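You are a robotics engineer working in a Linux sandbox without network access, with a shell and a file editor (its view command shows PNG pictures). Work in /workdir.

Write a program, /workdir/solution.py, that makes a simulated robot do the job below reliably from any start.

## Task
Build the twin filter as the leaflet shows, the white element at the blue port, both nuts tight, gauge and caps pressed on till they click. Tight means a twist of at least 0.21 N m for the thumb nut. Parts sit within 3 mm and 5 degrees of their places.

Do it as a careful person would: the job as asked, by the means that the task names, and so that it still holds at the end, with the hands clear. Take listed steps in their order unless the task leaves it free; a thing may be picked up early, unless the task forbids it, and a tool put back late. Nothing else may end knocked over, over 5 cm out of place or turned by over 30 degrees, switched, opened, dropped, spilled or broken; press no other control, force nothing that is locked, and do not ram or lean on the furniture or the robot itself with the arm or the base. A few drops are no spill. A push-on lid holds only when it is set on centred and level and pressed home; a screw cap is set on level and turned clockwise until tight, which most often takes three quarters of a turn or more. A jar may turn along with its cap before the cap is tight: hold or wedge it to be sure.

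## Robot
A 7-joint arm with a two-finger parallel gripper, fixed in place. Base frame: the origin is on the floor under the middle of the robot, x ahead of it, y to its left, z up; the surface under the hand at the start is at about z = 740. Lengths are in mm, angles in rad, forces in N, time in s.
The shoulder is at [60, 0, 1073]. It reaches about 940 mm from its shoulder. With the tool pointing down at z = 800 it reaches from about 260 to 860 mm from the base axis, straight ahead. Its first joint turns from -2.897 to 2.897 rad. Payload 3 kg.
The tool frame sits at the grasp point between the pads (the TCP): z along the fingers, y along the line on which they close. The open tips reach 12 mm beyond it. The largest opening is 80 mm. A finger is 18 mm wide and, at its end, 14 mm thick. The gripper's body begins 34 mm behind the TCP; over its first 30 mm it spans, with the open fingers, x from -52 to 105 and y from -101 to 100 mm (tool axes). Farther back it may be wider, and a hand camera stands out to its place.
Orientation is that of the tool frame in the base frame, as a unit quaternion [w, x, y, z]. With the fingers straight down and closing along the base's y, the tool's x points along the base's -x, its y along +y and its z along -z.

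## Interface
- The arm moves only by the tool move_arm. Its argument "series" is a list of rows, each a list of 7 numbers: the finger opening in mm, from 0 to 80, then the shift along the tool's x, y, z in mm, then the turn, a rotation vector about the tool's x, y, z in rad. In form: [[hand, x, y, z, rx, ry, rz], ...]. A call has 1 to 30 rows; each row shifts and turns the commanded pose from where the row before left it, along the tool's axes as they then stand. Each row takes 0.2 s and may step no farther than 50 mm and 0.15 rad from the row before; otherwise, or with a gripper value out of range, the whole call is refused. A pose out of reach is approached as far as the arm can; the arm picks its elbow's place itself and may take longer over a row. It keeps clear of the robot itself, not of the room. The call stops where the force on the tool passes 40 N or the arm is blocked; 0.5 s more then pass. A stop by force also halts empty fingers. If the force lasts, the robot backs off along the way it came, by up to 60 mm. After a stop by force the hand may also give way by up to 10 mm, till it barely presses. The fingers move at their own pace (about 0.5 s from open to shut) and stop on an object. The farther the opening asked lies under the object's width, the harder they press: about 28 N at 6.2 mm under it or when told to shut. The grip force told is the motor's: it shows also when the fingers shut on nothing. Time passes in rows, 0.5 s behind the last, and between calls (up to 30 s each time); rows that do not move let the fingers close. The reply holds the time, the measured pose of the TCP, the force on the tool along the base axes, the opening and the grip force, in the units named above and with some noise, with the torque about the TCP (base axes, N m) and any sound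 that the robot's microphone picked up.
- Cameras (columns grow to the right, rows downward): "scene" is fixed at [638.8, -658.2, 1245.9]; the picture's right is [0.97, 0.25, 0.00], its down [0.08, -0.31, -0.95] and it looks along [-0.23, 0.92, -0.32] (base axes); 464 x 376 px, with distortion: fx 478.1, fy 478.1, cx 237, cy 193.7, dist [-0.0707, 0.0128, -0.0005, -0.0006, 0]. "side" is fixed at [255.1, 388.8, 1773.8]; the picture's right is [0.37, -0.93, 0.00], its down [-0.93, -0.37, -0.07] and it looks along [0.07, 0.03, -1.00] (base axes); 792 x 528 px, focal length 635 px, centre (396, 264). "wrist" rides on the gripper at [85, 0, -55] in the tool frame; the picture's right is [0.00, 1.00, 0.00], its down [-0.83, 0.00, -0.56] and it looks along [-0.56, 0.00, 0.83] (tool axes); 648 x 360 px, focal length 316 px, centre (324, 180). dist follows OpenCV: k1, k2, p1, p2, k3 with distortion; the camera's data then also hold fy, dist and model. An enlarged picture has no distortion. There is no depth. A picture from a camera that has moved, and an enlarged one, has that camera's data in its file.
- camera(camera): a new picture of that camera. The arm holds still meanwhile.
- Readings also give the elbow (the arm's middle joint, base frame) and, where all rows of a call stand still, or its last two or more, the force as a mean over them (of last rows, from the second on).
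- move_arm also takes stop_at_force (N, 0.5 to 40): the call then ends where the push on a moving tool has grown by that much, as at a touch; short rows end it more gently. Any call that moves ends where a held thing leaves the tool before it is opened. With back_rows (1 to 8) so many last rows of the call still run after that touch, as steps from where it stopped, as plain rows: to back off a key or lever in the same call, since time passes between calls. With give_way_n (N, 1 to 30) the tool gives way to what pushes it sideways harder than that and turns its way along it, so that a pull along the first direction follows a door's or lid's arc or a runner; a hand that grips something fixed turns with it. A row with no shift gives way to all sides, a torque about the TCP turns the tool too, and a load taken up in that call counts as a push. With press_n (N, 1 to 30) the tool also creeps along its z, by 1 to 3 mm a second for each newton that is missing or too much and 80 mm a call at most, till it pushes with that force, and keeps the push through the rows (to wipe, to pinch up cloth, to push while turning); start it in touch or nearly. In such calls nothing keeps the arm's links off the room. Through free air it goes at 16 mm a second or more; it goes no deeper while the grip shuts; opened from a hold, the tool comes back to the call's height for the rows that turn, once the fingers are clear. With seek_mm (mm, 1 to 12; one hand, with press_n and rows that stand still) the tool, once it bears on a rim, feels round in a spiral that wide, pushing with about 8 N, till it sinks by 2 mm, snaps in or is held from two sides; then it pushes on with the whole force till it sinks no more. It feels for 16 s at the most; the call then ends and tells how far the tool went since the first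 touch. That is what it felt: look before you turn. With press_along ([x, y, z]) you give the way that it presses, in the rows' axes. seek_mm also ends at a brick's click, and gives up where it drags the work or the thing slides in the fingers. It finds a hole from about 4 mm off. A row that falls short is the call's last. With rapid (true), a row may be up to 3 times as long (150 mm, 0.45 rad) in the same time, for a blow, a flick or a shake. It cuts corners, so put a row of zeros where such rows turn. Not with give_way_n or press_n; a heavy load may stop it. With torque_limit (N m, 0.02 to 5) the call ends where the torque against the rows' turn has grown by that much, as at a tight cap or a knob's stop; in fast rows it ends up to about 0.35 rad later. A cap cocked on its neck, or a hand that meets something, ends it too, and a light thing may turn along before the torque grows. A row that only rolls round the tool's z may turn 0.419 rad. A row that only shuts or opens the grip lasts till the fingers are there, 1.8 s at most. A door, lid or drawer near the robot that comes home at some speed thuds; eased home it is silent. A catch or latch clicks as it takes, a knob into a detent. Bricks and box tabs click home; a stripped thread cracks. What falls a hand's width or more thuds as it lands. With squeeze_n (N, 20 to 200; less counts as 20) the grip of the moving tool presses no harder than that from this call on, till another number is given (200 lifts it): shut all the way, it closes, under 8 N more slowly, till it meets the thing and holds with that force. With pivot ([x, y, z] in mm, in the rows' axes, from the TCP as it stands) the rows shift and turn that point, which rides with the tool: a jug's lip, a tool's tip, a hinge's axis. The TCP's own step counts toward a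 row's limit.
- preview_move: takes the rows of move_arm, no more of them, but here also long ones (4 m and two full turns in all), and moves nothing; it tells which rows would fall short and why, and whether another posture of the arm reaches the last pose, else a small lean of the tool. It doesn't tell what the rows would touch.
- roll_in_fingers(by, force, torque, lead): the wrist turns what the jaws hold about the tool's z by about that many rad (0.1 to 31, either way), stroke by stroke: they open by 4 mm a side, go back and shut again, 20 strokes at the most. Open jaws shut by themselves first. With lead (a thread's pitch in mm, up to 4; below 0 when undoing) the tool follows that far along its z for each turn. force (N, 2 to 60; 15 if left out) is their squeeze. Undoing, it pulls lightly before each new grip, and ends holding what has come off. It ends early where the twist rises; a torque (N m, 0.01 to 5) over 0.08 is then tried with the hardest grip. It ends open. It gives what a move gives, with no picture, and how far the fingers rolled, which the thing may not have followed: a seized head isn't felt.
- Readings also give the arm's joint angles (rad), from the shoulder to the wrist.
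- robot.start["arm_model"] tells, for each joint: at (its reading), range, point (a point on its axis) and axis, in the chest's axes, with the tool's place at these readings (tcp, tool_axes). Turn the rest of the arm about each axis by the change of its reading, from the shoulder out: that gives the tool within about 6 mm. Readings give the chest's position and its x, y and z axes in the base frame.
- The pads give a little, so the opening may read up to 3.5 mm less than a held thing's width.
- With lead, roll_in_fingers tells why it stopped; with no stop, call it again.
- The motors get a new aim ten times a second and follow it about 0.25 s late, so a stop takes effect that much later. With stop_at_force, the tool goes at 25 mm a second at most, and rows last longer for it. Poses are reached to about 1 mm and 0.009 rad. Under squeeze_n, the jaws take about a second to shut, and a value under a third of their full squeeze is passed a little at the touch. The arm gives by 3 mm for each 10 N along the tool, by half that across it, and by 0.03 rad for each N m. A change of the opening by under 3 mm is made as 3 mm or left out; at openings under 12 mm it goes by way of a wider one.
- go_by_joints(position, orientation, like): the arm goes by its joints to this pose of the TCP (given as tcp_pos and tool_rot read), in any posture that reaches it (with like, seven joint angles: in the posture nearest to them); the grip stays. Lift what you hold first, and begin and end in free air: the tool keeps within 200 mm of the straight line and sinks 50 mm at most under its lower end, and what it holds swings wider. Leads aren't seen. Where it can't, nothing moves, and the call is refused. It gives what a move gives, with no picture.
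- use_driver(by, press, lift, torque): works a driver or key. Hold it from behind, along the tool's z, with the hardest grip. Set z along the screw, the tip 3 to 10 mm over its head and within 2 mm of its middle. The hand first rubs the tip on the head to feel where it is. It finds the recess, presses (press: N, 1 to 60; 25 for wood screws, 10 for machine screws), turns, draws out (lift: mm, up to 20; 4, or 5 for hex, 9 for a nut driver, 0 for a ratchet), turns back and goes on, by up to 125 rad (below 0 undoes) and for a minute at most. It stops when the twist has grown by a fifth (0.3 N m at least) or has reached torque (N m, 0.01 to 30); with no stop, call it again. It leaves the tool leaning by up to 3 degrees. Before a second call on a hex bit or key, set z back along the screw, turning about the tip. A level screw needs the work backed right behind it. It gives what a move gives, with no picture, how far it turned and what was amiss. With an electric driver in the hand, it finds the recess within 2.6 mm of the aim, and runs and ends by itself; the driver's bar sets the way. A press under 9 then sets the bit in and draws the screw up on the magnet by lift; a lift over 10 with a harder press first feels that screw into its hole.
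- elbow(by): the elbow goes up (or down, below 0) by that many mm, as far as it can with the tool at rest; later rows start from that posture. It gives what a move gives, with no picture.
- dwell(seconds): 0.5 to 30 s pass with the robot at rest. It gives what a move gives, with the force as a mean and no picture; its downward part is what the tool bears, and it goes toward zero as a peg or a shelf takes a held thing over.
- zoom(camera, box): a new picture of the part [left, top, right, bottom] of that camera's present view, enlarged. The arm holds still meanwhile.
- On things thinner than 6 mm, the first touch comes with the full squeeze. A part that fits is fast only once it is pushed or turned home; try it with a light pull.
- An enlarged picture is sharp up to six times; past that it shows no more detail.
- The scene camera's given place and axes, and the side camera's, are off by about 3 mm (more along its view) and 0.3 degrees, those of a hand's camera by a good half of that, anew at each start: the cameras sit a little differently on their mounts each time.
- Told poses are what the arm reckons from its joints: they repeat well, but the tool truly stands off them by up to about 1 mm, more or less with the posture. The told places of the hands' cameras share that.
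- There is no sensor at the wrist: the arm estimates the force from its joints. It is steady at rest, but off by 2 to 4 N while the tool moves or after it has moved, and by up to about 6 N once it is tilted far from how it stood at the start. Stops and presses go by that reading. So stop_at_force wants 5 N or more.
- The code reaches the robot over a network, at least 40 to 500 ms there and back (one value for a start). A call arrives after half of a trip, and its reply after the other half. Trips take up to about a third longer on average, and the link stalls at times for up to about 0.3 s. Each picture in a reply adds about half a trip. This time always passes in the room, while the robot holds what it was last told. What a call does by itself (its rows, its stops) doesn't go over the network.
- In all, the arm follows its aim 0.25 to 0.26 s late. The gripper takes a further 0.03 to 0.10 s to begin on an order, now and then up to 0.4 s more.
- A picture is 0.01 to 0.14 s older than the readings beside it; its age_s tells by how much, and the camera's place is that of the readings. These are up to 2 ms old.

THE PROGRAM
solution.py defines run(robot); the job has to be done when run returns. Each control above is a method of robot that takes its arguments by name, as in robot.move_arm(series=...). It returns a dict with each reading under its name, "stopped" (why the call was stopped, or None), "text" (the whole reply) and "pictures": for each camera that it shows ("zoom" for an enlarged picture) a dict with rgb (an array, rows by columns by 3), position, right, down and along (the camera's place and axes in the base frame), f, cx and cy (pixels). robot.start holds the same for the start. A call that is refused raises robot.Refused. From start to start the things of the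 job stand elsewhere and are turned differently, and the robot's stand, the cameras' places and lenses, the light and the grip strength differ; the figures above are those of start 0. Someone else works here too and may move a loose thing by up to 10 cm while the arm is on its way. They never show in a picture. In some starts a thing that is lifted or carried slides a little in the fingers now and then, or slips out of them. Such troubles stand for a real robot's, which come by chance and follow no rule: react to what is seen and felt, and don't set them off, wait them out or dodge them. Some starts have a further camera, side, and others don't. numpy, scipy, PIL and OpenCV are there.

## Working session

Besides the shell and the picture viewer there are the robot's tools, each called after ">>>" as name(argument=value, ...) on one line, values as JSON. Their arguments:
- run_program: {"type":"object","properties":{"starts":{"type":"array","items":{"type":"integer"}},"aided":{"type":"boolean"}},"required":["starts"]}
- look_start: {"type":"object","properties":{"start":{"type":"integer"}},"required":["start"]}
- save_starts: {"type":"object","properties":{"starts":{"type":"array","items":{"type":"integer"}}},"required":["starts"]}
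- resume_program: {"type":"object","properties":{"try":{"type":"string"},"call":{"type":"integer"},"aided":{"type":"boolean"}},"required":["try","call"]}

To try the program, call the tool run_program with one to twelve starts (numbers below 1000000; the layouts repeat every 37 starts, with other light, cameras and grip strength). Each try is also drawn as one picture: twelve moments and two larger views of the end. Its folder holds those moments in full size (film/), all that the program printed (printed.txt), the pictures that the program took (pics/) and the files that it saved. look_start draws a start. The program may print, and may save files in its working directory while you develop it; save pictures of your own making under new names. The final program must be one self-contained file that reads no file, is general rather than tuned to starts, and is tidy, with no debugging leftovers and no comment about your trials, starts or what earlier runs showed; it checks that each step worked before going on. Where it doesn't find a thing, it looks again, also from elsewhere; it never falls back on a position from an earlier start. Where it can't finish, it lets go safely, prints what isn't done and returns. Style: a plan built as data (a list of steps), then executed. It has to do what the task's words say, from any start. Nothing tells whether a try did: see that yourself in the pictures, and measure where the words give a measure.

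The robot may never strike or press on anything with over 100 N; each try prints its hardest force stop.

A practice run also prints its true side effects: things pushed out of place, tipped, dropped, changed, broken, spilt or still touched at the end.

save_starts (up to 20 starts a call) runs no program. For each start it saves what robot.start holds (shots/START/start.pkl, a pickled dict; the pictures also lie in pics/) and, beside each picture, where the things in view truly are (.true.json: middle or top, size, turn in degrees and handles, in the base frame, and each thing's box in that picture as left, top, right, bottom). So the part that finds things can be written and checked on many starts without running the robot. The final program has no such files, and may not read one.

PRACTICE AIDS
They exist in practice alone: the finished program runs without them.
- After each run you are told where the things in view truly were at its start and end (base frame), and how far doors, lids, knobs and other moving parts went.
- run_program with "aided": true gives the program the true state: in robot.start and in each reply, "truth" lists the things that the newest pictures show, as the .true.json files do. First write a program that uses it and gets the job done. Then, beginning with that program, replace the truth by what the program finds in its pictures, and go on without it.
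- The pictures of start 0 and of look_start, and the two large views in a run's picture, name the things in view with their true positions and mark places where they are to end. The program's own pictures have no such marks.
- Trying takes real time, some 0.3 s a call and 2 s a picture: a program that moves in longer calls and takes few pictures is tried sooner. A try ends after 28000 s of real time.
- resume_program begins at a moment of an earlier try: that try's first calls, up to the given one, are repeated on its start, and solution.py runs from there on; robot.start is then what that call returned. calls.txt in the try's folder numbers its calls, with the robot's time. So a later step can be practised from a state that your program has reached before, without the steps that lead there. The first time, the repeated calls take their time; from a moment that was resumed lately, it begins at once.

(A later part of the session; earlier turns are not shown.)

```bash
cd /workdir/dev; sed -n 420,860p main.py
```

```text
    def manifold(self):
        """The pose of the plate: a rectangle with bare bench round it, blue at its first end."""
        _, bare, tones = self.layer(PLATE_TOP)
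        coarse = cv2.resize(bare, None, fx=0.5, fy=0.5, interpolation=cv2.INTER_AREA)
        offsets = np.mgrid[-60:61, -60:61][::-1].transpose(1, 2, 0) * 2 * self.CELL
        best = (0.45, None)
        for yaw in np.radians(np.arange(0, 180, 2)):
            outside = np.maximum(np.abs(offsets @ unit(yaw)) - PLATE[0],
                                 np.abs(offsets @ unit(yaw + np.pi / 2)) - PLATE[1])
            border, inside = (outside > 0) & (outside < 12), (outside < 0) & (outside > -12)
            score = cv2.filter2D(coarse, -1, np.float32(border / border.sum() - inside / inside.sum()))
            if score.max() > best[0]:
                row, column = np.unravel_index(score.argmax(), score.shape)
                best = (score.max(), np.array([*self.place(2 * row + 0.5, 2 * column + 0.5), yaw]))
        if best[1] is None:
            return None
        warmth = self.band(tones[..., 2], 0, 14)

        def contrast(pose):
            ports = np.array([on_manifold(pose, port.at) for port in (BLUE_PORT, RED_PORT)])
            return np.diff(self.read(warmth, ports))[0]
        return max(best[1], best[1] + [0, 0, np.pi], key=contrast)

    def scenery(self, manifold, hub):
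        """Maps the bare bench, what covers it off the manifold, and large things such as the leaflet."""
        def disc(diameter):
            return cv2.getStructuringElement(cv2.MORPH_ELLIPSE, (int(diameter / self.CELL) | 1,) * 2)
        def shifted(image, way):
            return cv2.warpAffine(image, np.c_[np.eye(2), way / self.CELL], self.size)

        def anywhere(masks):
            return np.uint8(np.max([self.flatten(view, mask, BENCH) for view, mask in masks], 0) > 0.5)
        bare = anywhere((view, view.bare) for view in self.views)
        _, labels, stats, _ = cv2.connectedComponentsWithStats(cv2.morphologyEx(bare, cv2.MORPH_OPEN, disc(10)))
        cells = np.argwhere(labels == 1 + stats[1:, cv2.CC_STAT_AREA].argmax())
        ways = self.place(*cells.T) - hub
        back = ways[np.linalg.norm(ways, axis=1).argmin()]
        back /= np.linalg.norm(back)
        bench = cv2.fillConvexPoly(np.zeros_like(bare), cv2.convexHull(np.int32(cells[:, ::-1])), 1)
        tall = (bench | shifted(bench, 200 * back)) & anywhere((view, view.valid) for view in self.views) & (1 - bare)
        tones = self.layer(BENCH)[2]
        tall[(tones[..., 0] < -0.2) & (tones[..., 2] > -0.25)] = 0
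        plate = [on_manifold(manifold, np.add(PLATE, 15) * way) for way in ((1, 1), (1, -1), (-1, -1), (-1, 1))]
        self.covered = cv2.erode(bench, disc(20)) & (1 - bare)
        for mask in (tall, self.covered):
            cv2.fillConvexPoly(mask, np.int32((plate - self.corner) / self.CELL), 0)
        tall = cv2.morphologyEx(tall, cv2.MORPH_CLOSE, disc(8))
        tall &= cv2.dilate(cv2.morphologyEx(tall, cv2.MORPH_OPEN, disc(66)), disc(32))
        tall = cv2.dilate(cv2.morphologyEx(tall, cv2.MORPH_CLOSE, disc(40)), disc(10))
        self.heights, deep = BENCH + 15.0 * tall, tall
        for depth in range(4, 132, 4):      # the leaflet leans back, away from the robot
            deep = deep & shifted(tall, depth * back)
            self.heights += 8 * deep
        self.free = cv2.distanceTransform(bare & bench, cv2.DIST_L2, 5) * self.CELL

    def leftovers(self, parts, known=np.zeros((0, 2))):
        """The covered places that are neither these parts nor near the known places."""
        mask = np.zeros_like(self.covered)
        mask[tuple(np.clip(np.int32((known - self.corner) / self.CELL), 0, np.subtract(self.size, 1)).T[::-1])] = 1
        mask = cv2.dilate(mask, None, iterations=3)
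        for part in parts:
            cv2.circle(mask, np.int32((part.middle[:2] - self.corner) / self.CELL).tolist(),
                       int((part.kind.radius + 8) / self.CELL), 1, -1)
        return self.covered & (1 - mask)


# ------------------------------------------------------------------ the arm

class Arm:
    """Moves the hand between poses of the base frame, and takes pictures with it."""
    TWISTS = (-1.7, 3.3)     # the range of the hand's yaw, from where the camera faces the robot

    def __init__(self, robot):
        self.robot = robot
        self.sounds = ""
        self.note(robot.start)
        self.aimed = self.axes       # the commanded attitude, along which the rows are counted
        self.opening = min(80.0, self.gap)
        self.shoulder = np.add(robot.start["chest position"], robot.start["arm_model"]["point"][0])
        self.mount = np.zeros(6)     # the camera's shift and turn on the hand
        self.green = None            # the bench's hue to that camera
        self.lens = View(robot.start["pictures"]["wrist"], self.axes, self.mount).matrix @ self.axes

    def note(self, reply):
        w, *xyz = reply["tool_rot"]
        self.at, self.axes = np.array(reply["tcp_pos"], float), Rotation.from_quat([*xyz, w]).as_matrix()
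        self.gap, self.stopped, self.joints = reply["finger_gap"], reply.get("stopped"), reply["joint angles"]
        self.sounds += str(reply.get("heard", ""))
        return reply

    def polar(self, at, axes):
        """A pose as bearing, radius and height about the shoulder, and the hand's twist and lean."""
        x, y = at[:2] - self.shoulder[:2]
        bearing, (yaw, lean) = np.arctan2(y, x), yaw_and_lean(axes)
        twist = (yaw - bearing - np.pi + 2.35) % (2 * np.pi) - 2.35
        return np.array([bearing, np.hypot(x, y), at[2], twist, lean])

    def pose(self, bearing, radius, z, twist, lean):
        at = np.array([*(self.shoulder[:2] + radius * unit(bearing)), z])
        return at, attitude(bearing + np.pi + twist, lean)

    def wrist(self, at, axes):
        """Where the wrist joint is in a pose."""
        behind = at - 210 * axes[:, 2]
        outward = np.cross(axes[:, 2], np.cross(behind - self.shoulder, axes[:, 2]))
        side = np.sign(outward[:2] @ (at - self.shoulder)[:2])
        return behind - 88 * side * outward / np.linalg.norm(outward)

    def reach_to_spare(self, at, axes):
        """How far a pose lies within what the elbow and the wrist allow, in mm."""
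        wrist = self.wrist(at, axes) - self.shoulder
        distance, level = np.linalg.norm(wrist), np.linalg.norm(wrist[:2])
        at_wrist = np.arccos(np.clip((393 ** 2 + distance ** 2 - 327 ** 2) / (2 * 393 * distance), -1, 1))
        forearm = np.arctan2(level, -wrist[2]) - at_wrist - 0.21       # from straight down
        bend = forearm - np.arctan2(axes[:2, 2] @ wrist[:2] / level, -axes[2, 2])
        return min(717 - distance, distance - 200, 60 * (bend - 0.1), 60 * (3.0 - bend))

    def move(self, *poses, stride=45.0, **options):
        """Goes straight from pose to pose, and tells whether it got through."""
        at, axes, rows = self.at, self.aimed, []
        for goal, goal_axes in poses:
            spin = Rotation.from_matrix(axes.T @ goal_axes).as_rotvec()
            count = int(np.ceil(max(1, np.linalg.norm(goal - at) / stride, np.linalg.norm(spin) / 0.14)))
            for _ in range(count):
                rows.append([float(v) for v in (self.opening, *((goal - at) / count @ axes), *(spin / count))])
                axes = axes @ turn(spin / count)
            at = goal
        for first in range(0, len(rows), 30):
            self.note(self.robot.move_arm(series=rows[first:first + 30], **options))
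            if self.stopped:
                break
        off = Rotation.from_matrix(axes.T @ self.axes).as_rotvec()
        self.aimed = axes @ turn(off * (0.3 if np.linalg.norm(off) < 0.02 else 1))
        return not self.stopped and self.near(at, 6 + 0.25 * len(rows))

    def near(self, at, limit):
        return np.linalg.norm(self.at - at) < limit

    def go(self, *poses, stride=45.0):
        """A move through free air."""
        if not (self.move(*poses, stride=stride) or not self.stopped and self.near(poses[-1][0], 25)
                and self.move(poses[-1], stride=stride)):
            raise Setback(f"the arm didn't get through ({self.stopped or 'out of reach'})")

    def sweep(self, *corners, stride=44):
        """Goes round the shoulder from one polar pose to the next."""
        here, poses = self.polar(self.at, self.axes), []
        for there in corners:
            way = there - here
            length = np.linalg.norm([way[0] * max(here[1], there[1]), way[1], way[2]])
            count = int(np.ceil(max(length / stride, np.hypot(way[0] + way[3], way[4]) / 0.135)))
            poses += [self.pose(*(here + way * (i + 1) / count)) for i in range(count)]
            here = there
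        self.go(*poses)

    def travel(self, at, axes, z=CRUISE, stride=44):
        """Goes up, round the shoulder at a middling radius with the hand upright, and down to a pose."""
        here, there = self.polar(self.at, self.axes), self.polar(at, axes)
        corners = np.array([here, here, there, there, there])
        corners[:4, 2] = np.maximum(corners[:4, 2], z)
        if abs(here[0] - there[0]) > 0.1 or abs(here[4]) + abs(there[4]) > 0.1:
            corners[1:3, 1], corners[1:3, 4] = np.clip(corners[1:3, 1], 380, 620), 0
        self.sweep(*corners, stride=stride)

    def unwind(self):
        """Goes back to the plain posture, if the elbow or the wrist has wandered off."""
        if abs(self.joints[2]) > 0.9 or abs(self.joints[4]) > 1.6:
            bearing, _, _, twist, _ = self.polar(self.at, self.axes)
            at, axes = self.pose(bearing, 480, 1060, twist, 0.0)
            *xyz, w = Rotation.from_matrix(axes).as_quat().tolist()
            with suppress(Setback):
                self.travel(at, axes)
            with suppress(self.robot.Refused):
                self.note(self.robot.go_by_joints(position=at.tolist(), orientation=[w, *xyz],
                                                  like=[float(bearing), -0.1, 0, 2.1, 0, 0.7, float(-twist)]))
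                self.aimed = self.axes

    def rise(self, z):
        self.go((np.array([*self.at[:2], max(z, self.at[2])]), self.axes), stride=30)

    def hold(self, opening=None, rows=2, **options):
        """Stands still, while the fingers move or the tool presses."""
        self.opening = self.opening if opening is None else opening
        self.note(self.robot.move_arm(series=[[float(self.opening), 0, 0, 0, 0, 0, 0]] * rows, **options))
        if options:
            self.aimed = self.axes

    def press(self, force, rows, **options):
        self.hold(rows=rows, press_n=force, press_along=[float(v) for v in -UP @ self.axes], **options)

    def roll(self, by, lead, **options):
        self.note(self.robot.roll_in_fingers(by=by, lead=lead, **options))
        self.aimed = self.axes

    def overview(self):
        view = Overview(self.robot.camera(camera="wrist")["pictures"]["wrist"], self.axes, self.mount, self.green)
        self.green = view.green
        return view

    def zoom(self, point, radius):
        """An enlarged picture of what lies within radius of a point, if that is in sight."""
        u, v, depth = self.lens @ ((point - self.at) @ self.axes - CAMERA)
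        u, v, half = u / depth, v / depth, max(30, radius * 330 / depth)
        if not (depth > 0 and 10 < u < 638 and 10 < v < 350):
            return None
        box = [max(0, u - 1.8 * half), max(0, v - half), min(648, u + 1.8 * half), min(360, v + half)]
        reply = self.robot.zoom(camera="wrist", box=[float(edge) for edge in box])
        return View(reply["pictures"]["zoom"], self.axes, self.mount)


# ------------------------------------------------------------------ the job

@dataclass(eq=False)
class Part:
    """A loose part."""
    kind: Kind
    top: np.ndarray           # the middle of its top face
    tilt: float = 0.0         # from upright
    heading: float = 0.0      # the way that its top is tilted

    @property
    def axes(self):
        return attitude(self.heading, -self.tilt)

    @property
    def middle(self):
        return self.top + self.axes[:, 2] * self.kind.height / 2

    @property
    def askew(self):
        return 0 < self.tilt < np.pi

    @property
    def fallen(self):
        return self.tilt > 0.6

    def endwise(self, axes):
        """Whether fingers in this attitude close on its ends."""
        return abs(axes[:, 1] @ self.axes[:, 2]) > 0.7

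    def width(self, axes):
        return self.kind.height if self.endwise(axes) else self.kind.width

    def turned(self, angle):
        top = self.middle + turn(angle * UP) @ (self.top - self.middle)
        return Part(self.kind, top, self.tilt, self.heading + angle)

    def neighbours(self):
        """The part in this pose and in those that look much like it."""
        if self.kind is RING:
            return [Part(RING, self.top, tilt, heading) for tilt in (0.0, 0.15, 0.3, 0.4, 0.5)
                    for heading in np.arange(0, 6.2 if tilt else 0.1, 0.26)]
        return [self.turned(angle) for angle in ((0, -0.035, 0.035) if self.askew else (0,))]


@dataclass
class Hold:
    """A part in the fingers."""
    kind: Kind
    top: np.ndarray           # the middle of its top face, in the tool frame
    lean: float               # the hand's lean at which it is upright
    width: float              # between the fingers
    endwise: bool             # held by its ends, it can be moved but not stood up
    seen: tuple = None        # how the camera last saw it


class Job:
    PLAIN = 0.36     # the share of an outline that counts as seeing a part that stands free
    FAINT = 0.2      # the same for one that is partly hidden, lies on its side, or is steel on steel

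    def __init__(self, robot):
        self.arm = Arm(robot)
        self.done = []           # steps
        self.loose = []          # parts
        self.held = None
        self.manifold = None     # its pose
        self.chart = None
        self.clutter = None      # the places that are covered by things other than parts
        self.bumps = []          # posts for what the fingers ran into in the present step
        self.setbacks = 0        # in the present step
        self.at_site = False     # whether the step's part may be on its site
        self.random = np.random.default_rng(0)

    # -------------------------------------------------------------- finding things

    def look_over_bench(self):
        """Overviews of the whole bench; after setbacks they are taken from other places."""
        arm, views = self.arm, []
        arm.opening = 0
        arm.unwind()
        start = arm.polar(arm.at, arm.axes)
        arm.travel(*arm.pose(start[0], 570, 1110, np.pi / 2, 0.0))
        ahead, seen, station = {0}, set(), 0
        while ahead:
            station = min(ahead, key=lambda k: abs(k - station) + 0.1 * k)
            seen.add(station)
            bearing = start[0] + 0.35 * (station - 0.4 * self.setbacks % 1)
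            arm.sweep(np.array([bearing, 570, 1110, np.pi / 2, 0.6]))
            views.append(arm.overview())
            bench = views[-1].ground(np.argwhere(views[-1].bare[::4, ::4])[:, ::-1] * 4.0, BENCH)
            ways = (bench - arm.shoulder)[:, :2] @ [1, 1j] / np.exp(1j * bearing)
            for side, beyond in ((-1, 0.25), (1, -0.05)):       # the fingers hide part of the second side
                goes_on = ((np.abs(ways) < 900) & (side * np.angle(ways) > beyond)).sum() > 300
                if abs(bearing + 0.35 * side) < 2.3 and (goes_on or not any(v.bare.mean() > 0.1 for v in views)):
                    ahead.add(station + side)
            ahead -= seen
        return views

    def survey(self):
        """Finds the manifold and the loose parts."""
        lost_at, before = self.arm.at, self.loose
        chart = Chart(self.look_over_bench())
        manifold = chart.manifold()
        if manifold is None:
            raise Setback("the manifold wasn't found")
        chart.scenery(manifold, self.arm.shoulder[:2])
        if self.manifold is None or max(np.linalg.norm(self.tip(s, manifold) - self.tip(s)) for s in SITES) > 5:
            self.calibrate(manifold)
        self.chart, self.loose = chart, []
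        sighted = self.sort_out()
        if self.clutter is None:
            self.loose = sighted
            if not self.missing():
                self.clutter = chart.place(*np.nonzero(chart.leftovers([p for p in sighted if p.kind is not RING])))
            return
        self.loose = [part for part in sighted if any(
            old.kind is part.kind and not old.tilt and np.linalg.norm(old.top - part.top) < 7 for old in before)]
        for kind in self.missing():
            self.search(kind, [part.top for part in sighted if part.kind is kind and part not in self.loose], lost_at)

    def missing(self):
        """The kind of each part that is neither fitted nor found."""
        known = [thing.kind for thing in self.done + self.loose]
        return [kind for kind in KINDS for _ in range(kind.count - known.count(kind))]

    def sort_out(self):
        """Gives each spot off the manifold to the missing part that fits it best, if that stands upright."""
        missing, parts = self.missing(), []
        sightings = [one for kind in KINDS if kind in missing
                     for floor in ((RACK_TOP, BENCH) if kind is RING else (BENCH,))
                     for one in self.chart.sightings(kind, floor)]
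        for _, kind, top in sorted(sightings, key=lambda one: -one[0]):
            taken = any(np.linalg.norm((top - part.top)[:2]) < 0.8 * (kind.radius + part.kind.radius) for part in parts)
            if kind in missing and not taken and off_plate(self.manifold, top) > 0:
                missing.remove(kind)
                parts.append(Part(kind, top))
        return parts

    def search(self, kind, sightings, lost_at):
        """Looks for a part that has moved or fallen: at its sightings, at new things on the bench, on the plate."""
        def distance(spot):
            return np.linalg.norm(spot[:2] - lost_at[:2])
        new = self.chart.band(np.float32(self.chart.leftovers(self.loose, self.clutter)), 0, 14)
        spots = [place for _, place in self.chart.peaks(new, 0.2, 45)]
        spots = [spot for spot in spots if np.linalg.norm(spot - self.arm.shoulder[:2]) < 920]
        spots = sightings + sorted(spots, key=distance)[:4]
        spots += sorted((on_manifold(self.manifold, (x, 0)) for x in (-108, -36, 36, 108)), key=distance)
        for spot in spots:
            if all(np.linalg.norm(spot[:2] - part.middle[:2]) > 12 for part in self.loose) and self.examine(kind, spot):
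                return

    def look_round(self, place):
        """Brings the camera to four sides of a place in turn."""
        arm = self.arm
        bearing, radius = arm.polar(np.array([*place[:2], 0]), arm.axes)[:2]
        twists = (-1.5, 0.0, 1.57, 3.1)
        for twist in twists if arm.polar(arm.at, arm.axes)[3] < 0.8 else twists[::-1]:
            arm.travel(*arm.pose(bearing, np.clip(radius, 340, 690), CRUISE, twist, 0.0))
            yield

    def examine(self, kind, spot):
        """Works out whether and how a part of a kind rests near a spot, and notes it among the loose parts."""
        spot = np.array([*spot[:2], BENCH + 20])
        views = [self.arm.zoom(spot, 58 + max(kind.radius, kind.height / 2)) for _ in self.look_round(spot)]
        part = self.make_out(kind, spot, [view for view in views if view]) if any(views) else None
        if part:
            self.loose.append(part)
        return part

    def make_out(self, kind, spot, views):
        middles = spot + lattice((52, 52, 0), 2.2)
        taken = [(part.middle, part.kind.radius) for part in self.loose] + [(self.tip(site), 10) for site in SITES]
        for place, radius in taken:
            middles = middles[np.linalg.norm((middles - place)[:, :2], axis=1) > radius + 5]
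        floors = np.where(off_plate(self.manifold, middles) < 0, PLATE_TOP, BENCH)
        ways = [(0.0, 0.0, floors)]
        if kind is RING:
            ways.append((0.0, 0.0, RACK_TOP))
        elif not kind.reversible:
            ways.append((np.pi, 0.0, floors))
        ways += [(tilt, heading, floors) for tilt in kind.rests
                 for heading in np.arange(0, np.pi if kind.reversible else 2 * np.pi, 0.1)]
        guesses = []
        for tilt, heading, floor in ways:
            axes = attitude(heading, -tilt)
            tops = middles - axes[:, 2] * kind.height / 2
            tops[:, 2] = floor + kind.drop(tilt)
            shares = agreement(views, kind.profile, axes, tops, 1.4)
            guesses.append((shares.max(), Part(kind, tops[shares.argmax()], tilt, heading)))
        best = (self.FAINT, None)
        for _, guess in sorted(guesses, key=lambda guess: (guess[1].askew, -guess[0]))[:8]:
            for part in guess.neighbours():
                part.top, _, share = fit(views, kind.profile, part.top, (2.4, 2.4, 1.6 * part.askew, 0),
                                         attitude(part.heading), -part.tilt)
                best = max(best, (share - 0.04 * (kind is RING and part.askew), part), key=lambda one: one[0])
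        return best[1]

    def tip(self, site, manifold=None):
        return np.array([*on_manifold(self.manifold if manifold is None else manifold, site.at), site.top])

    def landmark(self, site):
        """The edges of the highest thing at a site, and their height."""
        marks = [(step.kind.circles, step.top) for step in self.done if step.site is site]
        return max([(site.tip, site.top), *marks], key=lambda mark: mark[1])

    def calibrate(self, manifold):
        """Measures the manifold from four sides and, the first time, how the camera sits on the hand."""
        arm, shots = self.arm, []
        for _ in self.look_round(manifold):
            for site in SITES:
                circles, z = self.landmark(site)
                view = arm.zoom(np.array([*on_manifold(manifold, site.at), z]), max(circles)[0] + 15)
                shots += [(site, circles, z, view)] if view else []
        mount, firmness = arm.mount, 1 if self.manifold is None else 100
        for span in (8, 1.5):
            pixels = [view.project(fit([view], circles, np.array([*on_manifold(manifold, site.at), z]),
                                       (span, span, 0, 0))[0]) for site, circles, z, view in shots]

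            def misses(guess):
                errors = [(guess[3:] - arm.mount) * np.repeat([0.05, 30], 3) * firmness]
                for (site, _, z, view), pixel in zip(shots, pixels):
                    view.correct(guess[3:])
                    errors.append(view.ground(pixel, z)[:2] - on_manifold(guess[:3], site.at))
                return np.concatenate(errors)
            result = least_squares(misses, [*manifold, *mount], loss="soft_l1", f_scale=0.3,
                                   x_scale=[1, 1, 0.01, 1, 1, 1, 0.005, 0.005, 0.005])
            manifold, mount = result.x[:3], result.x[3:]
            errors = np.abs(misses(result.x))
        if np.percentile(errors, 75) > 0.6:
            raise Setback("the manifold doesn't look as it should")
```

```bash
cd /workdir/dev; sed -n 860,1270p main.py
```

```text
            raise Setback("the manifold doesn't look as it should")
        self.manifold, arm.mount = manifold, mount

    @staticmethod
    def look_pose(point, radius, axes, z):
        """The pose at height z in which the camera looks down on a disc as steeply as it can."""
        yaw, lean = yaw_and_lean(axes)
        camera = axes @ CAMERA
        aside = max(0.0, (z + camera[2] - point[2]) * np.tan(0.11 - lean) + radius + 8)
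        return np.array([*(point[:2] + aside * unit(yaw) - camera[:2]), z]), axes

    def find(self, circles, point, span, least):
        """Where these circles are seen near a point, or None."""
        view = self.arm.zoom(point, max(circles)[0] + span + 5)
        if view is None:
            return None
        found, _, share = fit([view], circles, point, (span, span, 0, 0))
        return found if share > least else None

    # -------------------------------------------------------------- making room

    def others(self, part):
        """The loose parts other than this one."""
        return [other for other in self.loose if part is None or np.linalg.norm(other.middle - part.middle) > 1]

    def posts(self, but_part=None, but_site=None):
        """What stands on the bench, as upright cylinders (x, y, radius, top)."""
        posts = [(*part.middle[:2], np.hypot(part.kind.radius, part.askew * part.kind.height / 2) + 1.5,
                  part.top[2] + part.kind.drop(np.pi - part.tilt)) for part in self.others(but_part)]
        posts += [(*self.tip(site)[:2], site.radius, site.top) for site in SITES if site is not but_site]
        posts += [(*self.tip(step.site)[:2], step.kind.radius, step.top) for step in self.done]
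        return np.array(posts + self.bumps)

    def gaps(self, at, axes, hand, posts):
        """What the hand has to spare in a pose: to each post, the plate and the scenery, and in its reach."""
        points = np.vstack([at + hand @ axes.T, self.arm.wrist(at, axes) + KNUCKLE])
        aside = np.c_[np.linalg.norm(points[:, None, :2] - posts[:, :2], axis=2) - posts[:, 2],
                      off_plate(self.manifold, points)]
        above = points[:, None, 2] - [*posts[:, 3], PLATE_TOP]
        gaps = np.where((aside > 0) & (above > 0), np.hypot(aside, above), np.maximum(aside, above))
        heights = self.chart.read(self.chart.heights, points)
        over = (points[:, 2] - heights) * np.where(heights > BENCH, 0.5, 4.0)
        return [*gaps.min(0), over.min(), self.arm.reach_to_spare(at, axes)]

    def best_attitude(self, poses_for, opening, attitudes, posts):
        """The attitude with most room in all the poses that poses_for gives for it, and that room."""
        arm, hand = self.arm, hand_points(opening)
        now = arm.polar(arm.at, arm.axes)[3]
        options = []
        for axes in attitudes:
            poses = poses_for(axes)
            twists = [arm.polar(*pose)[3] for pose in poses]
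            if arm.TWISTS[0] < min(twists) and max(twists) < arm.TWISTS[1]:
                gaps = np.min([self.gaps(*pose, hand, posts) for pose in poses], 0)
                over_scenery = (self.chart.read(self.chart.heights, poses[0][0] + hand @ axes.T) > BENCH).mean()
                cost = (np.maximum(12 - gaps, 0) ** 2).sum() + 30 * over_scenery + abs(twists[0] - now)
                options.append((cost + 3 * self.setbacks * self.random.random(), gaps.min(), axes))
        _, room, axes = min(options, key=lambda option: option[0], default=(INF, -INF, attitudes[0]))
        return axes, room

    # -------------------------------------------------------------- taking a part

    @staticmethod
    def grasp_place(part, axes):
        kind = part.kind
        if not part.fallen:
            return part.top - axes @ [0, 26.8 * (kind is RING), -kind.grip]
        at = part.top + part.axes[:, 2] * min(10, kind.height / 3)
        if part.endwise(axes):
            at = part.middle + (kind.radius - 4) * UP
        return np.array([*at[:2], max(at[2], part.top[2] - kind.drop(part.tilt) + 16.5)])

    def ways_to_take(self, part):
        """Lists of attitudes, the preferred first; a fallen part is best taken so that it can be stood up."""
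        if not part.tilt:
            ways = [all_round(lean) for lean in (0.0, 0.35, 0.55, 0.75)]
            if part.kind is RING and RACK_TOP < part.top[2] < PLATE_TOP:
                rails = self.chart.rails(part.top)
                ways.insert(0, [attitude(rails + side) for side in (np.pi / 2, -np.pi / 2)])
            return ways
        if not part.askew:
            return [all_round(lean) for lean in (-0.5, -0.3, 0.0, 0.4, 0.75)]
        if not part.fallen:
            return [[attitude(part.heading, -part.tilt), attitude(part.heading + np.pi, part.tilt)]]
        ways = [[attitude(part.heading, ahead), attitude(part.heading + np.pi, back)]
                for ahead, back in ((-0.5, 0.8), (-0.3, 0.5), (0.0, 0.0), (0.3, -0.5))]
        return ways + [[attitude(part.heading + side, lean) for side in (np.pi / 2, -np.pi / 2)]
                       for lean in (0.0, 0.45, -0.45)]

    def plan_grasp(self, part, site=None):
        """The attitude in which to take a part, and its merit."""
        def poses_for(axes):
            at = self.grasp_place(part, axes) + 6 * UP * (part.kind is RING)      # the tips feel for a ring's floor
            last = (at + 125 * UP, axes) if part.tilt else self.look_pose(part.top, part.kind.radius, axes, LOOK)
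            return (at, axes), (np.array([*at[:2], max(at[2], 860)]), axes), last
        plans = []
        for rank, attitudes in enumerate([all_round(0.0)] if site else self.ways_to_take(part)):
            axes, room = self.best_attitude(poses_for, part.width(attitudes[0]) + 12, attitudes, self.posts(part, site))
            plans.append((axes, min(room, 14) - 8 * rank if room > 1 else room - 100))
            if room > 3:
                break
        return max(plans, key=lambda plan: plan[1])

    def close_in(self, part, axes):
        """Comes down over an upright part, measuring its place on the way."""
        arm, kind = self.arm, part.kind
        arm.travel(*self.look_pose(part.top, kind.radius, axes, LOOK))
        top = self.find(kind.circles, part.top, 8, self.PLAIN)
        if top is None:
            raise Setback(f"the {kind.name} isn't where it was")
        part.top = top
        at = self.grasp_place(part, axes)
        arm.go((np.array([*at[:2], LOOK]), axes), (np.array([*at[:2], top[2] + 26]), axes), stride=35)
        again = self.find(kind.circles, top, 4, self.PLAIN)
        if again is None or np.linalg.norm(again - top) > 3:
            raise Setback(f"the {kind.name} has moved")

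    def grasp(self, part, axes):
        arm, kind = self.arm, part.kind
        arm.unwind()
        arm.opening = min(80, part.width(axes) + 12)
        if part.tilt:
            arm.travel(self.grasp_place(part, axes) + 70 * UP, axes)
        else:
            self.close_in(part, axes)
        at = self.grasp_place(part, axes)
        if kind is RING:
            arm.go((at + 9 * UP, axes), stride=15)
            arm.move((at, axes), stride=1.5, stop_at_force=5)
        else:
            arm.move((at + 10 * UP, axes), (at, axes), stride=12, stop_at_force=12)
        if not arm.near(at, 9 if part.fallen or kind is RING else 5):
            tips = [arm.at + arm.axes @ [0, side * (arm.opening / 2 + 7), 12] for side in (-1, 1)]
            self.bumps += [(*tip[:2], 8, tip[2]) for tip in tips]
            raise Setback(f"the fingers met something over the {kind.name}")
        arm.hold(0)
        self.loose = self.others(part)
        top, (yaw, lean) = (part.top - arm.at) @ arm.axes, yaw_and_lean(arm.axes)
        top[1] = 26.8 * (kind is RING)
        forward = not part.askew or np.cos(yaw - part.heading) > 0
        self.held = Hold(kind, top, lean + (part.tilt if forward else -part.tilt), part.width(axes), part.endwise(axes))
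        if not self.holds():
            raise Setback(f"the fingers didn't close on the {kind.name}")
        if not part.fallen:
            self.held.seen = self.see_held(3)

    def holds(self):
        return self.held and self.arm.gap > 1.5 and -3.8 < self.arm.gap - self.held.width < 2.5

    def see_held(self, span):
        """The held part's top (tool frame) and lean as the camera sees them, and the share seen."""
        arm, held = self.arm, self.held
        axes, top = arm.axes @ turn([0, -held.lean, 0]), arm.at + arm.axes @ held.top
        view = arm.zoom(top + axes[:, 2] * held.kind.height / 3, held.kind.radius + held.kind.height / 4 + 10)
        spans = (span, 2.4, span, span) if held.kind is RING else (0, 0.8, span, span)
        top, tilt, share = fit([view], held.kind.profile, top, spans, axes)
        return (top - arm.at) @ arm.axes, held.lean - tilt, share

    def check_held(self):
        """Makes sure that the part is still held, and allows for any slide in the fingers."""
        held = self.held
        if not self.holds():
            raise Setback(f"the {held.kind.name} slipped out")
        if held.seen:
            top, lean, share = self.see_held(8)
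            slide, tilt = top - held.seen[0], lean - held.seen[1]
            if share > 0.6 * held.seen[2] and (np.linalg.norm(slide) > 2 or abs(tilt) > 0.08):
                held.top, held.lean, held.seen = held.top + slide, held.lean + tilt, (top, lean, share)

    def let_go(self):
        self.arm.hold(self.held.width + 9)
        self.held = None

    def depths(self, lean):
        """How far the held part and the hand reach under the TCP at a lean of the hand."""
        held, axes = self.held, attitude(0, lean)
        drop = held.kind.radius if held.endwise else held.kind.drop(held.lean - lean)
        return drop - (axes @ held.top)[2], -(hand_points(held.width) @ axes[2]).min()

    def carry_height(self, lean):
        leans = np.linspace(0, [yaw_and_lean(self.arm.axes)[1], lean], 4).ravel()
        return CLEAR + max(max(self.depths(one)) for one in leans)

    def free_spots(self):
        """Free spots on the bench that the hand reaches well, the best first."""
        arm = self.arm
        spots = np.array([arm.pose(bearing, radius, BENCH, 0, 0)[0]
                          for bearing in np.arange(-2.0, 2.0, 0.04) for radius in range(440, 700, 20)])
        free = np.minimum(self.chart.read(self.chart.free, spots), 90)
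        for post in self.posts():
            free = np.minimum(free, np.linalg.norm(spots[:, :2] - post[:2], axis=1) - post[2])
        merit = free - 0.05 * np.linalg.norm(spots - arm.at, axis=1) + 4 * self.setbacks * self.random.random(len(free))
        for _ in range(6):
            spot = spots[merit.argmax()]
            merit[np.linalg.norm(spots - spot, axis=1) < 50] = -INF
            yield spot

    def set_aside(self):
        """Stands the held part on a free spot, as upright as the bench lets the hand turn."""
        arm, held, kind = self.arm, self.held, self.held.kind
        lean = next((one for one in np.linspace(0 if held.endwise else np.clip(held.lean, -0.8, 1.2), 0, 40)
                     if np.diff(self.depths(one))[0] < 2), 0.0)
        part_depth, hand_depth = self.depths(lean)
        plans = []
        for spot in self.free_spots():
            at = spot + max(part_depth, hand_depth + 2.5) * UP
            axes, room = self.best_attitude(lambda axes: [(at, axes), (at + 130 * UP, axes)], held.width + 9,
                                            all_round(lean), self.posts())
            plans.append((room, at, axes))
            if room > 6:
                break
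        _, at, axes = max(plans, key=lambda plan: plan[0])
        arm.travel(at + 75 * UP, axes, self.carry_height(lean), CARRY_STRIDE)
        lowest = np.array([*at[:2], BENCH + max(part_depth - 4, hand_depth + 2.5)])
        if not arm.move((at + 12 * UP, axes), stride=8, stop_at_force=12) and not arm.near(at, 25):
            raise Setback(f"something is in the way of the {kind.name}")
        arm.move((lowest, axes), stride=2, stop_at_force=6)
        top = arm.at + arm.axes @ held.top
        self.let_go()
        arm.rise(LOOK)
        if held.seen:
            self.loose.append(Part(kind, np.array([*top[:2], BENCH + kind.height])))
        elif not self.examine(kind, at):
            raise Setback(f"the {kind.name} didn't stay where it was put")

    def take(self, kind):
        """Takes a part with the hand upright; one that can't be had so is first stood up or brought nearer."""
        for _ in range(6):
            parts = [part for part in self.loose if part.kind is kind]
            parts = [part for part in parts if part.tilt] or parts
            parts += [part.turned(np.pi) for part in parts if part.fallen and kind.reversible]
            if not parts:
                raise Setback(f"no {kind.name} was found")
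            part, axes, merit = max(((part, *self.plan_grasp(part)) for part in parts), key=lambda plan: plan[2])
            if merit < -106:
                break
            self.grasp(part, axes)
            if abs(self.held.lean) < 0.1 and not self.held.endwise:
                return
            self.set_aside()
        raise Setback(f"the {kind.name} can't be taken where it is")

    # -------------------------------------------------------------- fitting a part

    def aim(self, step, lean, top):
        """Carries the held part over its site; gives the site's place as seen there and the hand's yaw."""
        arm, held, site = self.arm, self.held, step.site
        z = self.carry_height(lean)
        below = [(done.kind.circles, done.top) for done in self.done if done.site is site and done.kind is not RING]
        circles, height = below[-1] if below else site.foot
        mark = np.array([*self.tip(site)[:2], height])

        def poses_for(axes):
            at = np.array([*mark[:2], top]) - axes @ held.top
            return (at, axes), self.look_pose(mark, max(circles)[0], axes, z)
        axes, _ = self.best_attitude(poses_for, held.width + 9, all_round(lean), self.posts(None, site))
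        arm.travel(*poses_for(axes)[1], z, CARRY_STRIDE)
        self.at_site = True
        self.check_held()
        seen = self.find(circles, mark, 6, self.FAINT)
        if seen is None:
            raise Setback(f"the {site.name} isn't where it was")
        tip = self.find(site.tip, np.array([*seen[:2], site.top]), 2, self.PLAIN) if below else None
        tip = seen if tip is None else tip
        self.manifold[:2] += (tip - mark)[:2] / 2
        return (seen if step.kind in (WHITE_ELEMENT, BLACK_ELEMENT) else tip)[:2], yaw_and_lean(axes)[0]

    def bring(self, step):
        """Takes the step's part and holds it just over its site, or takes hold of it there."""
        arm = self.arm
        top = self.on_site(step) if self.at_site else None
        if top is not None:
            part = Part(step.kind, top)
            self.grasp(part, self.plan_grasp(part, step.site)[0])
            return
        self.take(step.kind)
        place, yaw = self.aim(step, self.held.lean, step.top)
        axes = attitude(yaw, self.held.lean)
        at = np.array([*place, step.site.top + step.kind.height + 7]) - axes @ self.held.top
        arm.go((np.array([*at[:2], arm.at[2]]), axes), (at, axes), stride=25)

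    def sink(self, step, top, slack):
        """Lowers the held part till its top is at this height, feeling for the way if need be."""
        arm, held = self.arm, self.held

        def short():
            return (arm.at + arm.axes @ held.top)[2] - top
        arm.move((arm.at - max(0, short() + 3) * UP, arm.aimed), stride=8, stop_at_force=9)
        for _ in range(3):
            if not self.holds():
                raise Setback(f"the {held.kind.name} slipped out")
            if short() < slack:
                return
            arm.press(12, 4, seek_mm=3)
        if short() > slack:
            raise Setback(f"the {held.kind.name} doesn't go onto the {step.site.name}")

    def on_site(self, step):
        """The top of the step's part if that is seen on its site, from two places."""
        arm, kind = self.arm, step.kind
        top = np.array([*self.tip(step.site)[:2], step.top + 4])
        axes = attitude(yaw_and_lean(arm.axes)[0])
        arm.rise(LOOK + 20)
        views = []
        for at in (np.array([*top[:2], LOOK + 20]), self.look_pose(top, kind.radius, axes, LOOK + 20)[0]):
            arm.travel(at, axes, LOOK + 20)
            views.append(arm.zoom(top, kind.radius + 12))
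        seen, _, share = fit(views, kind.circles, top, (3, 3, 9, 0))
        return seen if share > self.FAINT and seen[2] > step.top - 4 else None

    def check_home(self, step):
        top = self.on_site(step)
        if top is None or abs(top[2] - step.top) > (4.5 if step.kind is RING else 2.8):
            raise Setback(f"the {step.kind.name} isn't home")

    def hook_on(self, step):
        """Takes a ring down the stud aslant, hooks its low side round the boss and lets it swing home."""
        arm = self.arm
        if self.at_site and self.on_site(step) is not None:
            return
        self.take(RING)
        tilt = RING_LEAN - self.held.lean
        top = PLATE_TOP + 8.5 + 27 * np.sin(tilt)
        place, yaw = self.aim(step, RING_LEAN, top)
        axes = attitude(yaw, RING_LEAN)
        middle = self.held.top + [0, 0, 2]
        hooked = np.array([*(place - (BOSS_RADIUS + 2 - 27 * np.cos(tilt)) * unit(yaw)), top - 2]) - axes @ middle
        wide = hooked - [*(2 * unit(yaw)), 0]
        arm.go((np.array([*wide[:2], arm.at[2]]), axes), (wide + 95 * UP, axes), stride=25)
        arm.move((wide + 85 * UP, axes), (wide, axes), (hooked, axes), stride=8, stop_at_force=9)
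        if not arm.near(hooked, 5):
            raise Setback("the ring doesn't go down the stud")
        self.let_go()

    def slide_on(self, step):
        self.bring(step)
        self.sink(step, step.top, 1.8)
        self.let_go()

    def screw_on(self, step):
        arm = self.arm
        self.bring(step)
        self.sink(step, step.top + 8, 1.8)
        for _ in range(6):
            arm.roll(31, NUT_PITCH, torque=NUT_TORQUE)
            tight = "rose to the torque" in str(arm.stopped)
            if tight:
                break
        self.let_go()
        if not tight:
            raise Setback("the thumb nut doesn't get tight")

    def press_on(self, step):
        arm = self.arm
        self.bring(step)
        arm.sounds = ""
        self.sink(step, step.top, 6)
        for force in (25, 30):
            arm.press(force, 8)
            clicked = any(word in arm.sounds for word in CLICKS)
            if clicked:
                break
        self.let_go()
        if not clicked:
            raise Setback(f"the {step.kind.name} didn't click")

    # -------------------------------------------------------------- running the plan

    def free_hand(self):
        """Puts down what is still held, and lifts the hand clear."""
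        arm = self.arm
        if self.holds():
            self.at_site = False
            self.set_aside()
        self.held = None
        arm.hold(min(80, arm.gap + 8))
        arm.rise(CRUISE)

    def perform(self, step):
        """Does a step and checks it; after a setback it takes stock and tries again."""
        self.at_site, self.bumps = False, []
        for self.setbacks in range(TRIES):
            try:
                if self.setbacks:
                    self.free_hand()
                    self.at_site = self.at_site and self.on_site(step) is not None
                if not self.at_site and (self.setbacks or self.clutter is None):
                    self.survey()
                getattr(self, step.action)(step)
                self.check_home(step)
                self.done.append(step)
                return True
            except Setback as setback:
                print(f"Setback: {setback}.")
        return False


def run(robot):
    job = Job(robot)
    for step in PLAN:
        if not job.perform(step):
            break
    try:
        job.free_hand()
    except Setback as setback:
        print(f"Setback: {setback}.")
    for step in PLAN[len(job.done):]:
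        print(f"Not done: the {step.kind.name} on the {step.site.name}.")
```

```bash
cd /workdir/dev; cat hooks.py; cat ed.py; cat t2.py; cat shares.py; cat t_drop.py; ls ../runs
```

```text
# ---- dev hooks
import builtins, pickle, traceback, functools, time as _time
np.set_printoptions(precision=2,suppress=True,linewidth=220)
_log=open('log.txt','w'); _S=dict(q=None,truth=[],t=0,fits=[],job=None,n=0)
def log(*a): builtins.print(f"{_S['t']:6.1f}",*a,file=_log,flush=True)
def print(*a): log('PRINT',*a); builtins.print(*a)
_NAMES={'white element':'white filter element','black element':'black filter element','tube':'polished tube','lid':'tube lid','gauge':'pressure gauge','blue cap':'blue port cap','red cap':'red port cap'}
class _Robot:
    def __init__(s,r): s.r=r; s.start=r.start; s.Refused=r.Refused
    def __getattr__(s,k):
        f=getattr(s.r,k)
        def g(**kw):
            r=f(**kw); _S['t']=r.get('t',_S['t']); _S['n']+=1
            if r.get('truth'): _S['truth']=r['truth']
            if k not in('zoom','camera'):
                opt={a:b for a,b in kw.items() if a not in('series','press_along','position','orientation','like')}
                if k=='go_by_joints': opt=dict(q0=_S['q'],q=r['joint angles'])
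                if opt or r['stopped'] or r.get('heard') or 'series' in kw and not np.any(np.array(kw['series'])[:,1:]):
                    ex={a:r[a] for a in('heard','fingers rolled','strokes') if a in r}
                    log('   #%d'%_S['n'],k[:4],opt or '',np.array(r['tcp_pos']),'F',r['wrist_force'],'gap',r['finger_gap'],(r['stopped'] or '')[:250 if k[0]=='r' else 50],ex or '')
                _S['q']=r['joint angles']
                for a in r:
                    if a.startswith('out of reach'): log('   SHORT #%d'%_S['n'],r[a],r['joint angles'])
            return r
        return g
def _near(name,p):
    L=[t for t in _S['truth'] if t['name']==_NAMES.get(name,name)]
    if not L: return ''
    t=min(L,key=lambda t:np.linalg.norm(np.array(t['centre'])-p)); return f"truth d {np.array(t['centre'][:2])-p[:2]} z {t['foot_top_z']} tilt {t['tilt']}"
def _pics(views,ext='.jpg'): return dict(pics=[{**v.picture,'rgb':cv2.imencode(ext,v.picture['rgb'],[1,93] if ext=='.jpg' else [])[1]} for v in views],tools=[v.tool_axes for v in views],mount=_S['job'].arm.mount,t=_S['t'])
_fit=fit
def fit(views,circles,centre,spans,axes=attitude(0),lean=0.0):
    out=_fit(views,circles,centre,spans,axes,lean); fr=traceback.extract_stack()[-2].name
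    if fr=='make_out': _S['ex']=views; _S['exs'].append((round(-lean,1),round(float(out[2]),2))); return out
    if fr in('<listcomp>','calibrate'): return out
    log('   fit',fr,circles[0],'d',(out[0]-centre)@axes if fr=='see_held' else out[0]-centre,'tilt %.3f share %.2f'%out[1:])
    if KEEP: _S['fits'].append(dict(who=fr,circles=circles,centre=centre,spans=spans,axes=axes,out=out,**_pics(views)))
    return out
def _wrap(name,after):
    f=getattr(Job,name)
    def g(s,*a,**k):
        _S['job']=s
        if name=='perform': log('STEP #%d'%_S['n'],a[0].kind.name,a[0].site.name,_S.get('q'))
        if name=='examine': _S['exs']=[]; _S['ex']=[]
        t0=_time.process_time(); r=f(s,*a,**k); after(s,r,_time.process_time()-t0,*a); return r
    setattr(Job,name,g)
def _examined(s,r,dt,kind,spot):
    best={}
    for t,v in _S['exs']: best[t]=max(best.get(t,0),v)
    log('  EXAMINE',kind.name,spot[:2].round(),best,'->',r and (r.middle.round(1),round(r.tilt,2),round(float(r.heading),2)),_near(kind.name,r.middle if r else np.array([*spot[:2],750])),'cpu %.0f'%dt)
    _S['fits'].append(dict(who='examine',kind=kind.name,spot=spot,manifold=s.manifold.copy(),truth=[t for t in _S['truth'] if t['name']==_NAMES.get(kind.name,kind.name)],**_pics(_S['ex']),
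        **(dict(circles=kind.profile,axes=r.axes,out=(r.top,0,max(best.values()))) if r else {})))
def _held(s):
    top=s.arm.at+s.arm.axes@s.held.top; mid=top+(s.arm.axes@turn([0,-s.held.lean,0]))[:,2]*s.held.kind.height/2
    return s.held.top,'lean %.2f'%s.held.lean,'top z %.1f'%top[2],_near(s.held.kind.name,mid)
_wrap('perform',lambda s,r,dt,*a:None)
_wrap('examine',_examined)
_wrap('survey',lambda s,r,dt,*a:(log('survey cpu %.1f'%dt,len(s.loose),[k.name for k in s.missing()]),KEEP and _S['fits'].append(dict(who='survey',**_pics(s.chart.views,'.png')))))
_wrap('calibrate',lambda s,r,dt,*a:log('cal',a[0],'->',s.manifold,s.arm.mount*[1,1,1,1e3,1e3,1e3],_near('filter manifold',np.array([*s.manifold[:2],800]))))
_wrap('best_attitude',lambda s,r,dt,*a:log('  att r/twist/lean',s.arm.polar(*a[0](r[0])[0])[[1,3,4]],'room %.1f'%r[1]))
_wrap('grasp',lambda s,r,dt,*a:log('  grasped',*_held(s)))
_wrap('check_held',lambda s,r,dt,*a:log('  held',*_held(s)))
_wrap('on_site',lambda s,r,dt,*a:log('  SITE',a[0].kind.name,r is not None and round(r[2]-a[0].top,1),_near(a[0].kind.name,np.array([*s.tip(a[0].site)[:2],a[0].top]))))
_run=run; KEEP=True
def run(robot):
    try: _run(_Robot(robot))
    except Exception: log(traceback.format_exc()); builtins.print('CRASH',traceback.format_exc()[-300:])
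    finally: KEEP and pickle.dump(_S['fits'],open('fits.pkl','wb'))
s=open('/workdir/dev/main.py').read()
def rep(a,b):
    global s
    assert s.count(a)==1,(s.count(a),a); s=s.replace(a,b)
def between(a,b,new):
    global s
    assert s.count(a)==1,(s.count(a),a); i=s.index(a); j=s.index(b,i); s=s[:i]+new+s[j:]
def save(): open('/workdir/dev/main.py','w').write(s)
from fv import *
import types,time
K={k.name:k for k in M.KINDS}
_fit=M.fit; L=[]
def fit(v,p,top,sp,axes=M.attitude(0),lean=0.):
    o=_fit(v,p,top,sp,axes,lean); L.append((round(-lean,1),o[2])); return o
M.fit=fit; cv2.setNumThreads(1)
for d in sys.argv[2:]:
    for i,f in enumerate(load(d)):
        if f['who']=='examine' and sys.argv[1] in f['kind'] and f['pics']:
            t=min(f['truth'],key=lambda t:np.linalg.norm(t['centre'][:2]-f['spot'][:2])) if f['truth'] else dict(centre=np.zeros(3),tilt=-1)
            there=np.linalg.norm(t['centre'][:2]-f['spot'][:2])<60
            if there and t['tilt']==0: continue
            job=types.SimpleNamespace(loose=[],manifold=f['manifold'],FAINT=0.0); job.tip=lambda s:M.Job.tip(job,s); L.clear(); t0=time.time()
            p=M.Job.make_out(job,K[f['kind']],np.array([*f['spot'][:2],760]),views(f))
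            b={}
            for a,v in L: b[a]=round(max(b.get(a,0),float(v)),2)
            print(d[-7:],i,f['kind'],b,((p.middle-t['centre']).round(1),round(np.degrees(p.tilt)),t['tilt']) if there else 'ABSENT',flush=True)
import sys,re,collections,numpy as np
D=collections.defaultdict(list)
for d in sys.argv[1:]:
    step=''
    for l in open(d+'/log.txt'):
        m=re.search(r'STEP #\d+ (.*?) (stud at|gauge port|blue port|red port)',l)
        if m: step=m.group(1)
        m=re.search(r'fit (\w+) (\(.*?\)) d \[(.*?)\] tilt (\S+) share (\S+)',l)
        if m: D[step,m.group(1),m.group(2)].append(float(m.group(5)))
        m=re.search(r'SITE (.*?) (\S+) truth',l) or re.search(r'SITE (.*?) (\S+) $',l)
        if m and m.group(2)!='False': D[step,'z',''].append(float(m.group(2)))
for k,v in D.items(): print(k,len(v),np.sort(v)[:4],np.median(v).round(2),max(v))
# test harness: lets each part fall once after its lift
_aim=Job.aim; _dropped=set(); _rng=None
def _drop_aim(s,step,lean,top):
    global _rng
    if _rng is None: _rng=np.random.default_rng(int(s.manifold[0]*1000))
    if step not in _dropped and step.kind in DROP:
        _dropped.add(step); h=_rng.uniform(50,110); log('DROP',step.kind.name,round(h))
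        way=_rng.normal(size=2)*6
        if _rng.random()<0.35:
            z=s.carry_height(0); u=_rng.uniform(0.1,0.9); p=s.arm.at*(1-u)+u*s.tip(step.site); p[2]=z; log('   MIDWAY',round(u,2),p); s.arm.travel(p,s.arm.axes,z,30)
        else: s.arm.go((s.arm.at+[*way,h],s.arm.axes),stride=30)
        s.arm.hold(min(80,step.kind.width+25)); s.arm.hold(0); raise Setback('T')
    return _aim(s,step,lean,top)
Job.aim=_drop_aim
def _run(robot):
    job=Job(robot)
    for step in PLAN:
        if step.kind in DROP and not job.perform(step): log('FAILED',step.kind.name); job.free_hand(); break
DROP=KINDS

def print(*a):
    log('PRINT',*a)
    if a[0]!='Setback: T.': builtins.print(a[0][:70])
002_start0
003_start0
004_start0
005_start0
006_start0
006_start5
007_start0
008_start0
009_start0
009_start11
009_start13
009_start14
009_start17
009_start3
009_start4
009_start5
009_start8
009_start9
010_start0
011_start0
011_start5
012_start0
012_start2
012_start5
012_start8
013_start5
014_start11
014_start14
014_start3
014_start5
015_start0
015_start14
015_start3
015_start5
016_start1
016_start14
016_start5
016_start7
017_start0
017_start1
017_start5
017_start7
018_start11
018_start14
018_start3
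018_start5
019_start12
019_start2
019_start4
019_start6
020_start12
020_start13
020_start16
020_start2
021_start11
021_start14
021_start18
021_start8
```

```bash
cd /workdir/dev; cat fv.py | head -40; (timeout 550 python t2.py "" ../runs/021_start11 ../runs/021_start14 > /tmp/o1.txt 2>&1 &  timeout 550 python t2.py "" ../runs/021_start18 ../runs/021_start8 > /tmp/o2.txt 2>&1; wait); cat /tmp/o1.txt /tmp/o2.txt
```

```text
# view fits:  fv.py run_dir cols width idx...   (no idx: list)
import sys,pickle,cv2,numpy as np
sys.path.insert(0,'/workdir/dev')
import main as M
np.set_printoptions(precision=2,suppress=True,linewidth=200)
def load(d): return pickle.load(open(f'/workdir/runs/{d}/fits.pkl','rb'))
def views(f,cls=M.View): return [cls({**p,'rgb':cv2.imdecode(p['rgb'],1)},t,f['mount']) for p,t in zip(f['pics'],f['tools'])]
def draw(f,v,out=None,label=''):
    im=v.picture['rgb'].copy()
    if 'circles' in f:
        c,tilt,share=out or f['out']; ax=f['axes']@M.turn([0,tilt,0])
        a=np.linspace(0,2*np.pi,40,endpoint=False)
        for r,d in f['circles']:
            P=c+np.c_[r*M.unit(a).T,np.full(40,d)]@ax.T
            for u in v.project(P): cv2.circle(im,(int(round(u[0])),int(round(u[1]))),2,(255,0,255),-1)
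        label+=f" {f['who']} t{f['t']:.0f} {share:.2f}"
    cv2.putText(im,label,(4,26),0,0.9,(255,255,0),2)
    return im
def mosaic(ims,cols,w,out='/tmp/a.png'):
    ims=[cv2.resize(i,(w,int(i.shape[0]*w/i.shape[1])),interpolation=cv2.INTER_AREA) for i in ims]
    H=min(max(i.shape[0] for i in ims),w); S=np.zeros((H*((len(ims)+cols-1)//cols),w*cols,3),np.uint8)
    for k,i in enumerate(ims): i=i[:H]; S[k//cols*H:k//cols*H+i.shape[0],k%cols*w:k%cols*w+w]=i
    cv2.imwrite(out,S[...,::-1])
if __name__=='__main__':
    F=load(sys.argv[1])
    if len(sys.argv)==2:
        print(' | '.join(f"{i} {f['who'][:6]} {f.get('circles',[[0]])[0][0]} t{f.get('t',0):.0f}" for i,f in enumerate(F) if f['who'] not in('<listcomp>','calibrate')))
    else:
        ims=[]
        for i in map(int,sys.argv[4:]):
            for v in views(F[i]): ims.append(draw(F[i],v,label=str(i)))
        mosaic(ims,int(sys.argv[2]),int(sys.argv[3]))
start11 4 seal ring {0.0: 0.76, 0.1: 0.97, 0.3: 0.97, 0.4: 0.83, 0.5: 0.67} (array([ 0.2, -0.2, -0.9]), 9, 11)
start11 6 seal ring {0.0: 0.75, 0.1: 0.99, 0.3: 0.94, 0.4: 0.8, 0.5: 0.65} (array([ 0.1,  0.5, -1. ]), 9, 10)
start11 8 seal ring {0.0: 0.72, 0.1: 0.99, 0.3: 0.94, 0.4: 0.8, 0.5: 0.66} (array([-0.7, -0.2, -0.4]), 9, 9)
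start11 39 support core {0.0: 0.1, 1.6: 0.12} ABSENT
start11 66 black element {0.0: 0.09, 1.6: 0.47} (array([-0.1, -0.2, -0.6]), 90, 90)
start11 68 black element {0.0: 0.67, 1.6: 0.11} (array([-0.4,  0.3,  0.5]), 0, 180)
start11 79 tube {0.0: 0.12, 1.6: 0.56} (array([-0.6, -0.1,  0. ]), 90, 90)
start11 81 tube {0.0: 0.07, 1.6: 0.35} (array([-2.6,  2.5, -0.4]), 90, 90)
start14 32 support core {0.0: 0.06, 1.6: 0.15} ABSENT
start14 33 support core {0.0: 0.17, 1.6: 0.14} ABSENT
start14 92 tube {0.0: 0.13, 1.6: 0.44} (array([-0. , -0.1,  0. ]), 90, 90)
start14 94 tube {0.0: 0.06, 1.6: 0.39} (array([ 0.1, -0.2,  0.2]), 90, 90)
start14 95 tube {0.0: 0.54, 1.6: 0.13} (array([0.4, 0.8, 0. ]), 0, 180)
start14 190 red cap {0.0: 0.32, 3.1: 0.25, 1.6: 0.65} (array([-0.1, -0.1, -0.7]), 90, 90)
start18 125 lid {3.1: 0.52, 0.0: 0.34, 1.6: 0.1} (array([0.6, 0.6, 0. ]), 180, 180)
start18 143 thumb nut {0.0: 0.38, 3.1: 0.45, 1.6: 0.16} (array([1. , 0. , 0.5]), 180, 180)
start18 179 blue cap {0.0: 0.24, 3.1: 0.24, 1.6: 0.55} (array([ 0.6,  0.3, -0.5]), 90, 90)
_start8 15 seal ring {0.0: 0.55, 0.1: 0.91, 0.3: 0.92, 0.4: 0.74, 0.5: 0.56} (array([ 0.1,  0.1, -2.5]), 17, 13)
_start8 85 tube {0.0: 0.04, 1.6: 0.45} (array([-0.1,  0.2,  0. ]), 90, 90)
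_start8 149 gauge {0.0: 0.14, 3.1: 0.13, 1.2: 0.52, 1.6: 0.22} (array([-0.1,  0.5, -0.4]), 70, 71)
_start8 172 red cap {0.0: 0.28, 3.1: 0.22, 1.6: 0.56} (array([-0.7,  0. ,  0.3]), 90, 90)
_start8 174 red cap {3.1: 0.69, 0.0: 0.52, 1.6: 0.31} (array([-0.6,  0.8,  0. ]), 180, 180)
_start8 175 red cap {0.0: 0.33, 3.1: 0.27, 1.6: 0.66} (array([-0.3,  0.3, -0.5]), 90, 90)
```

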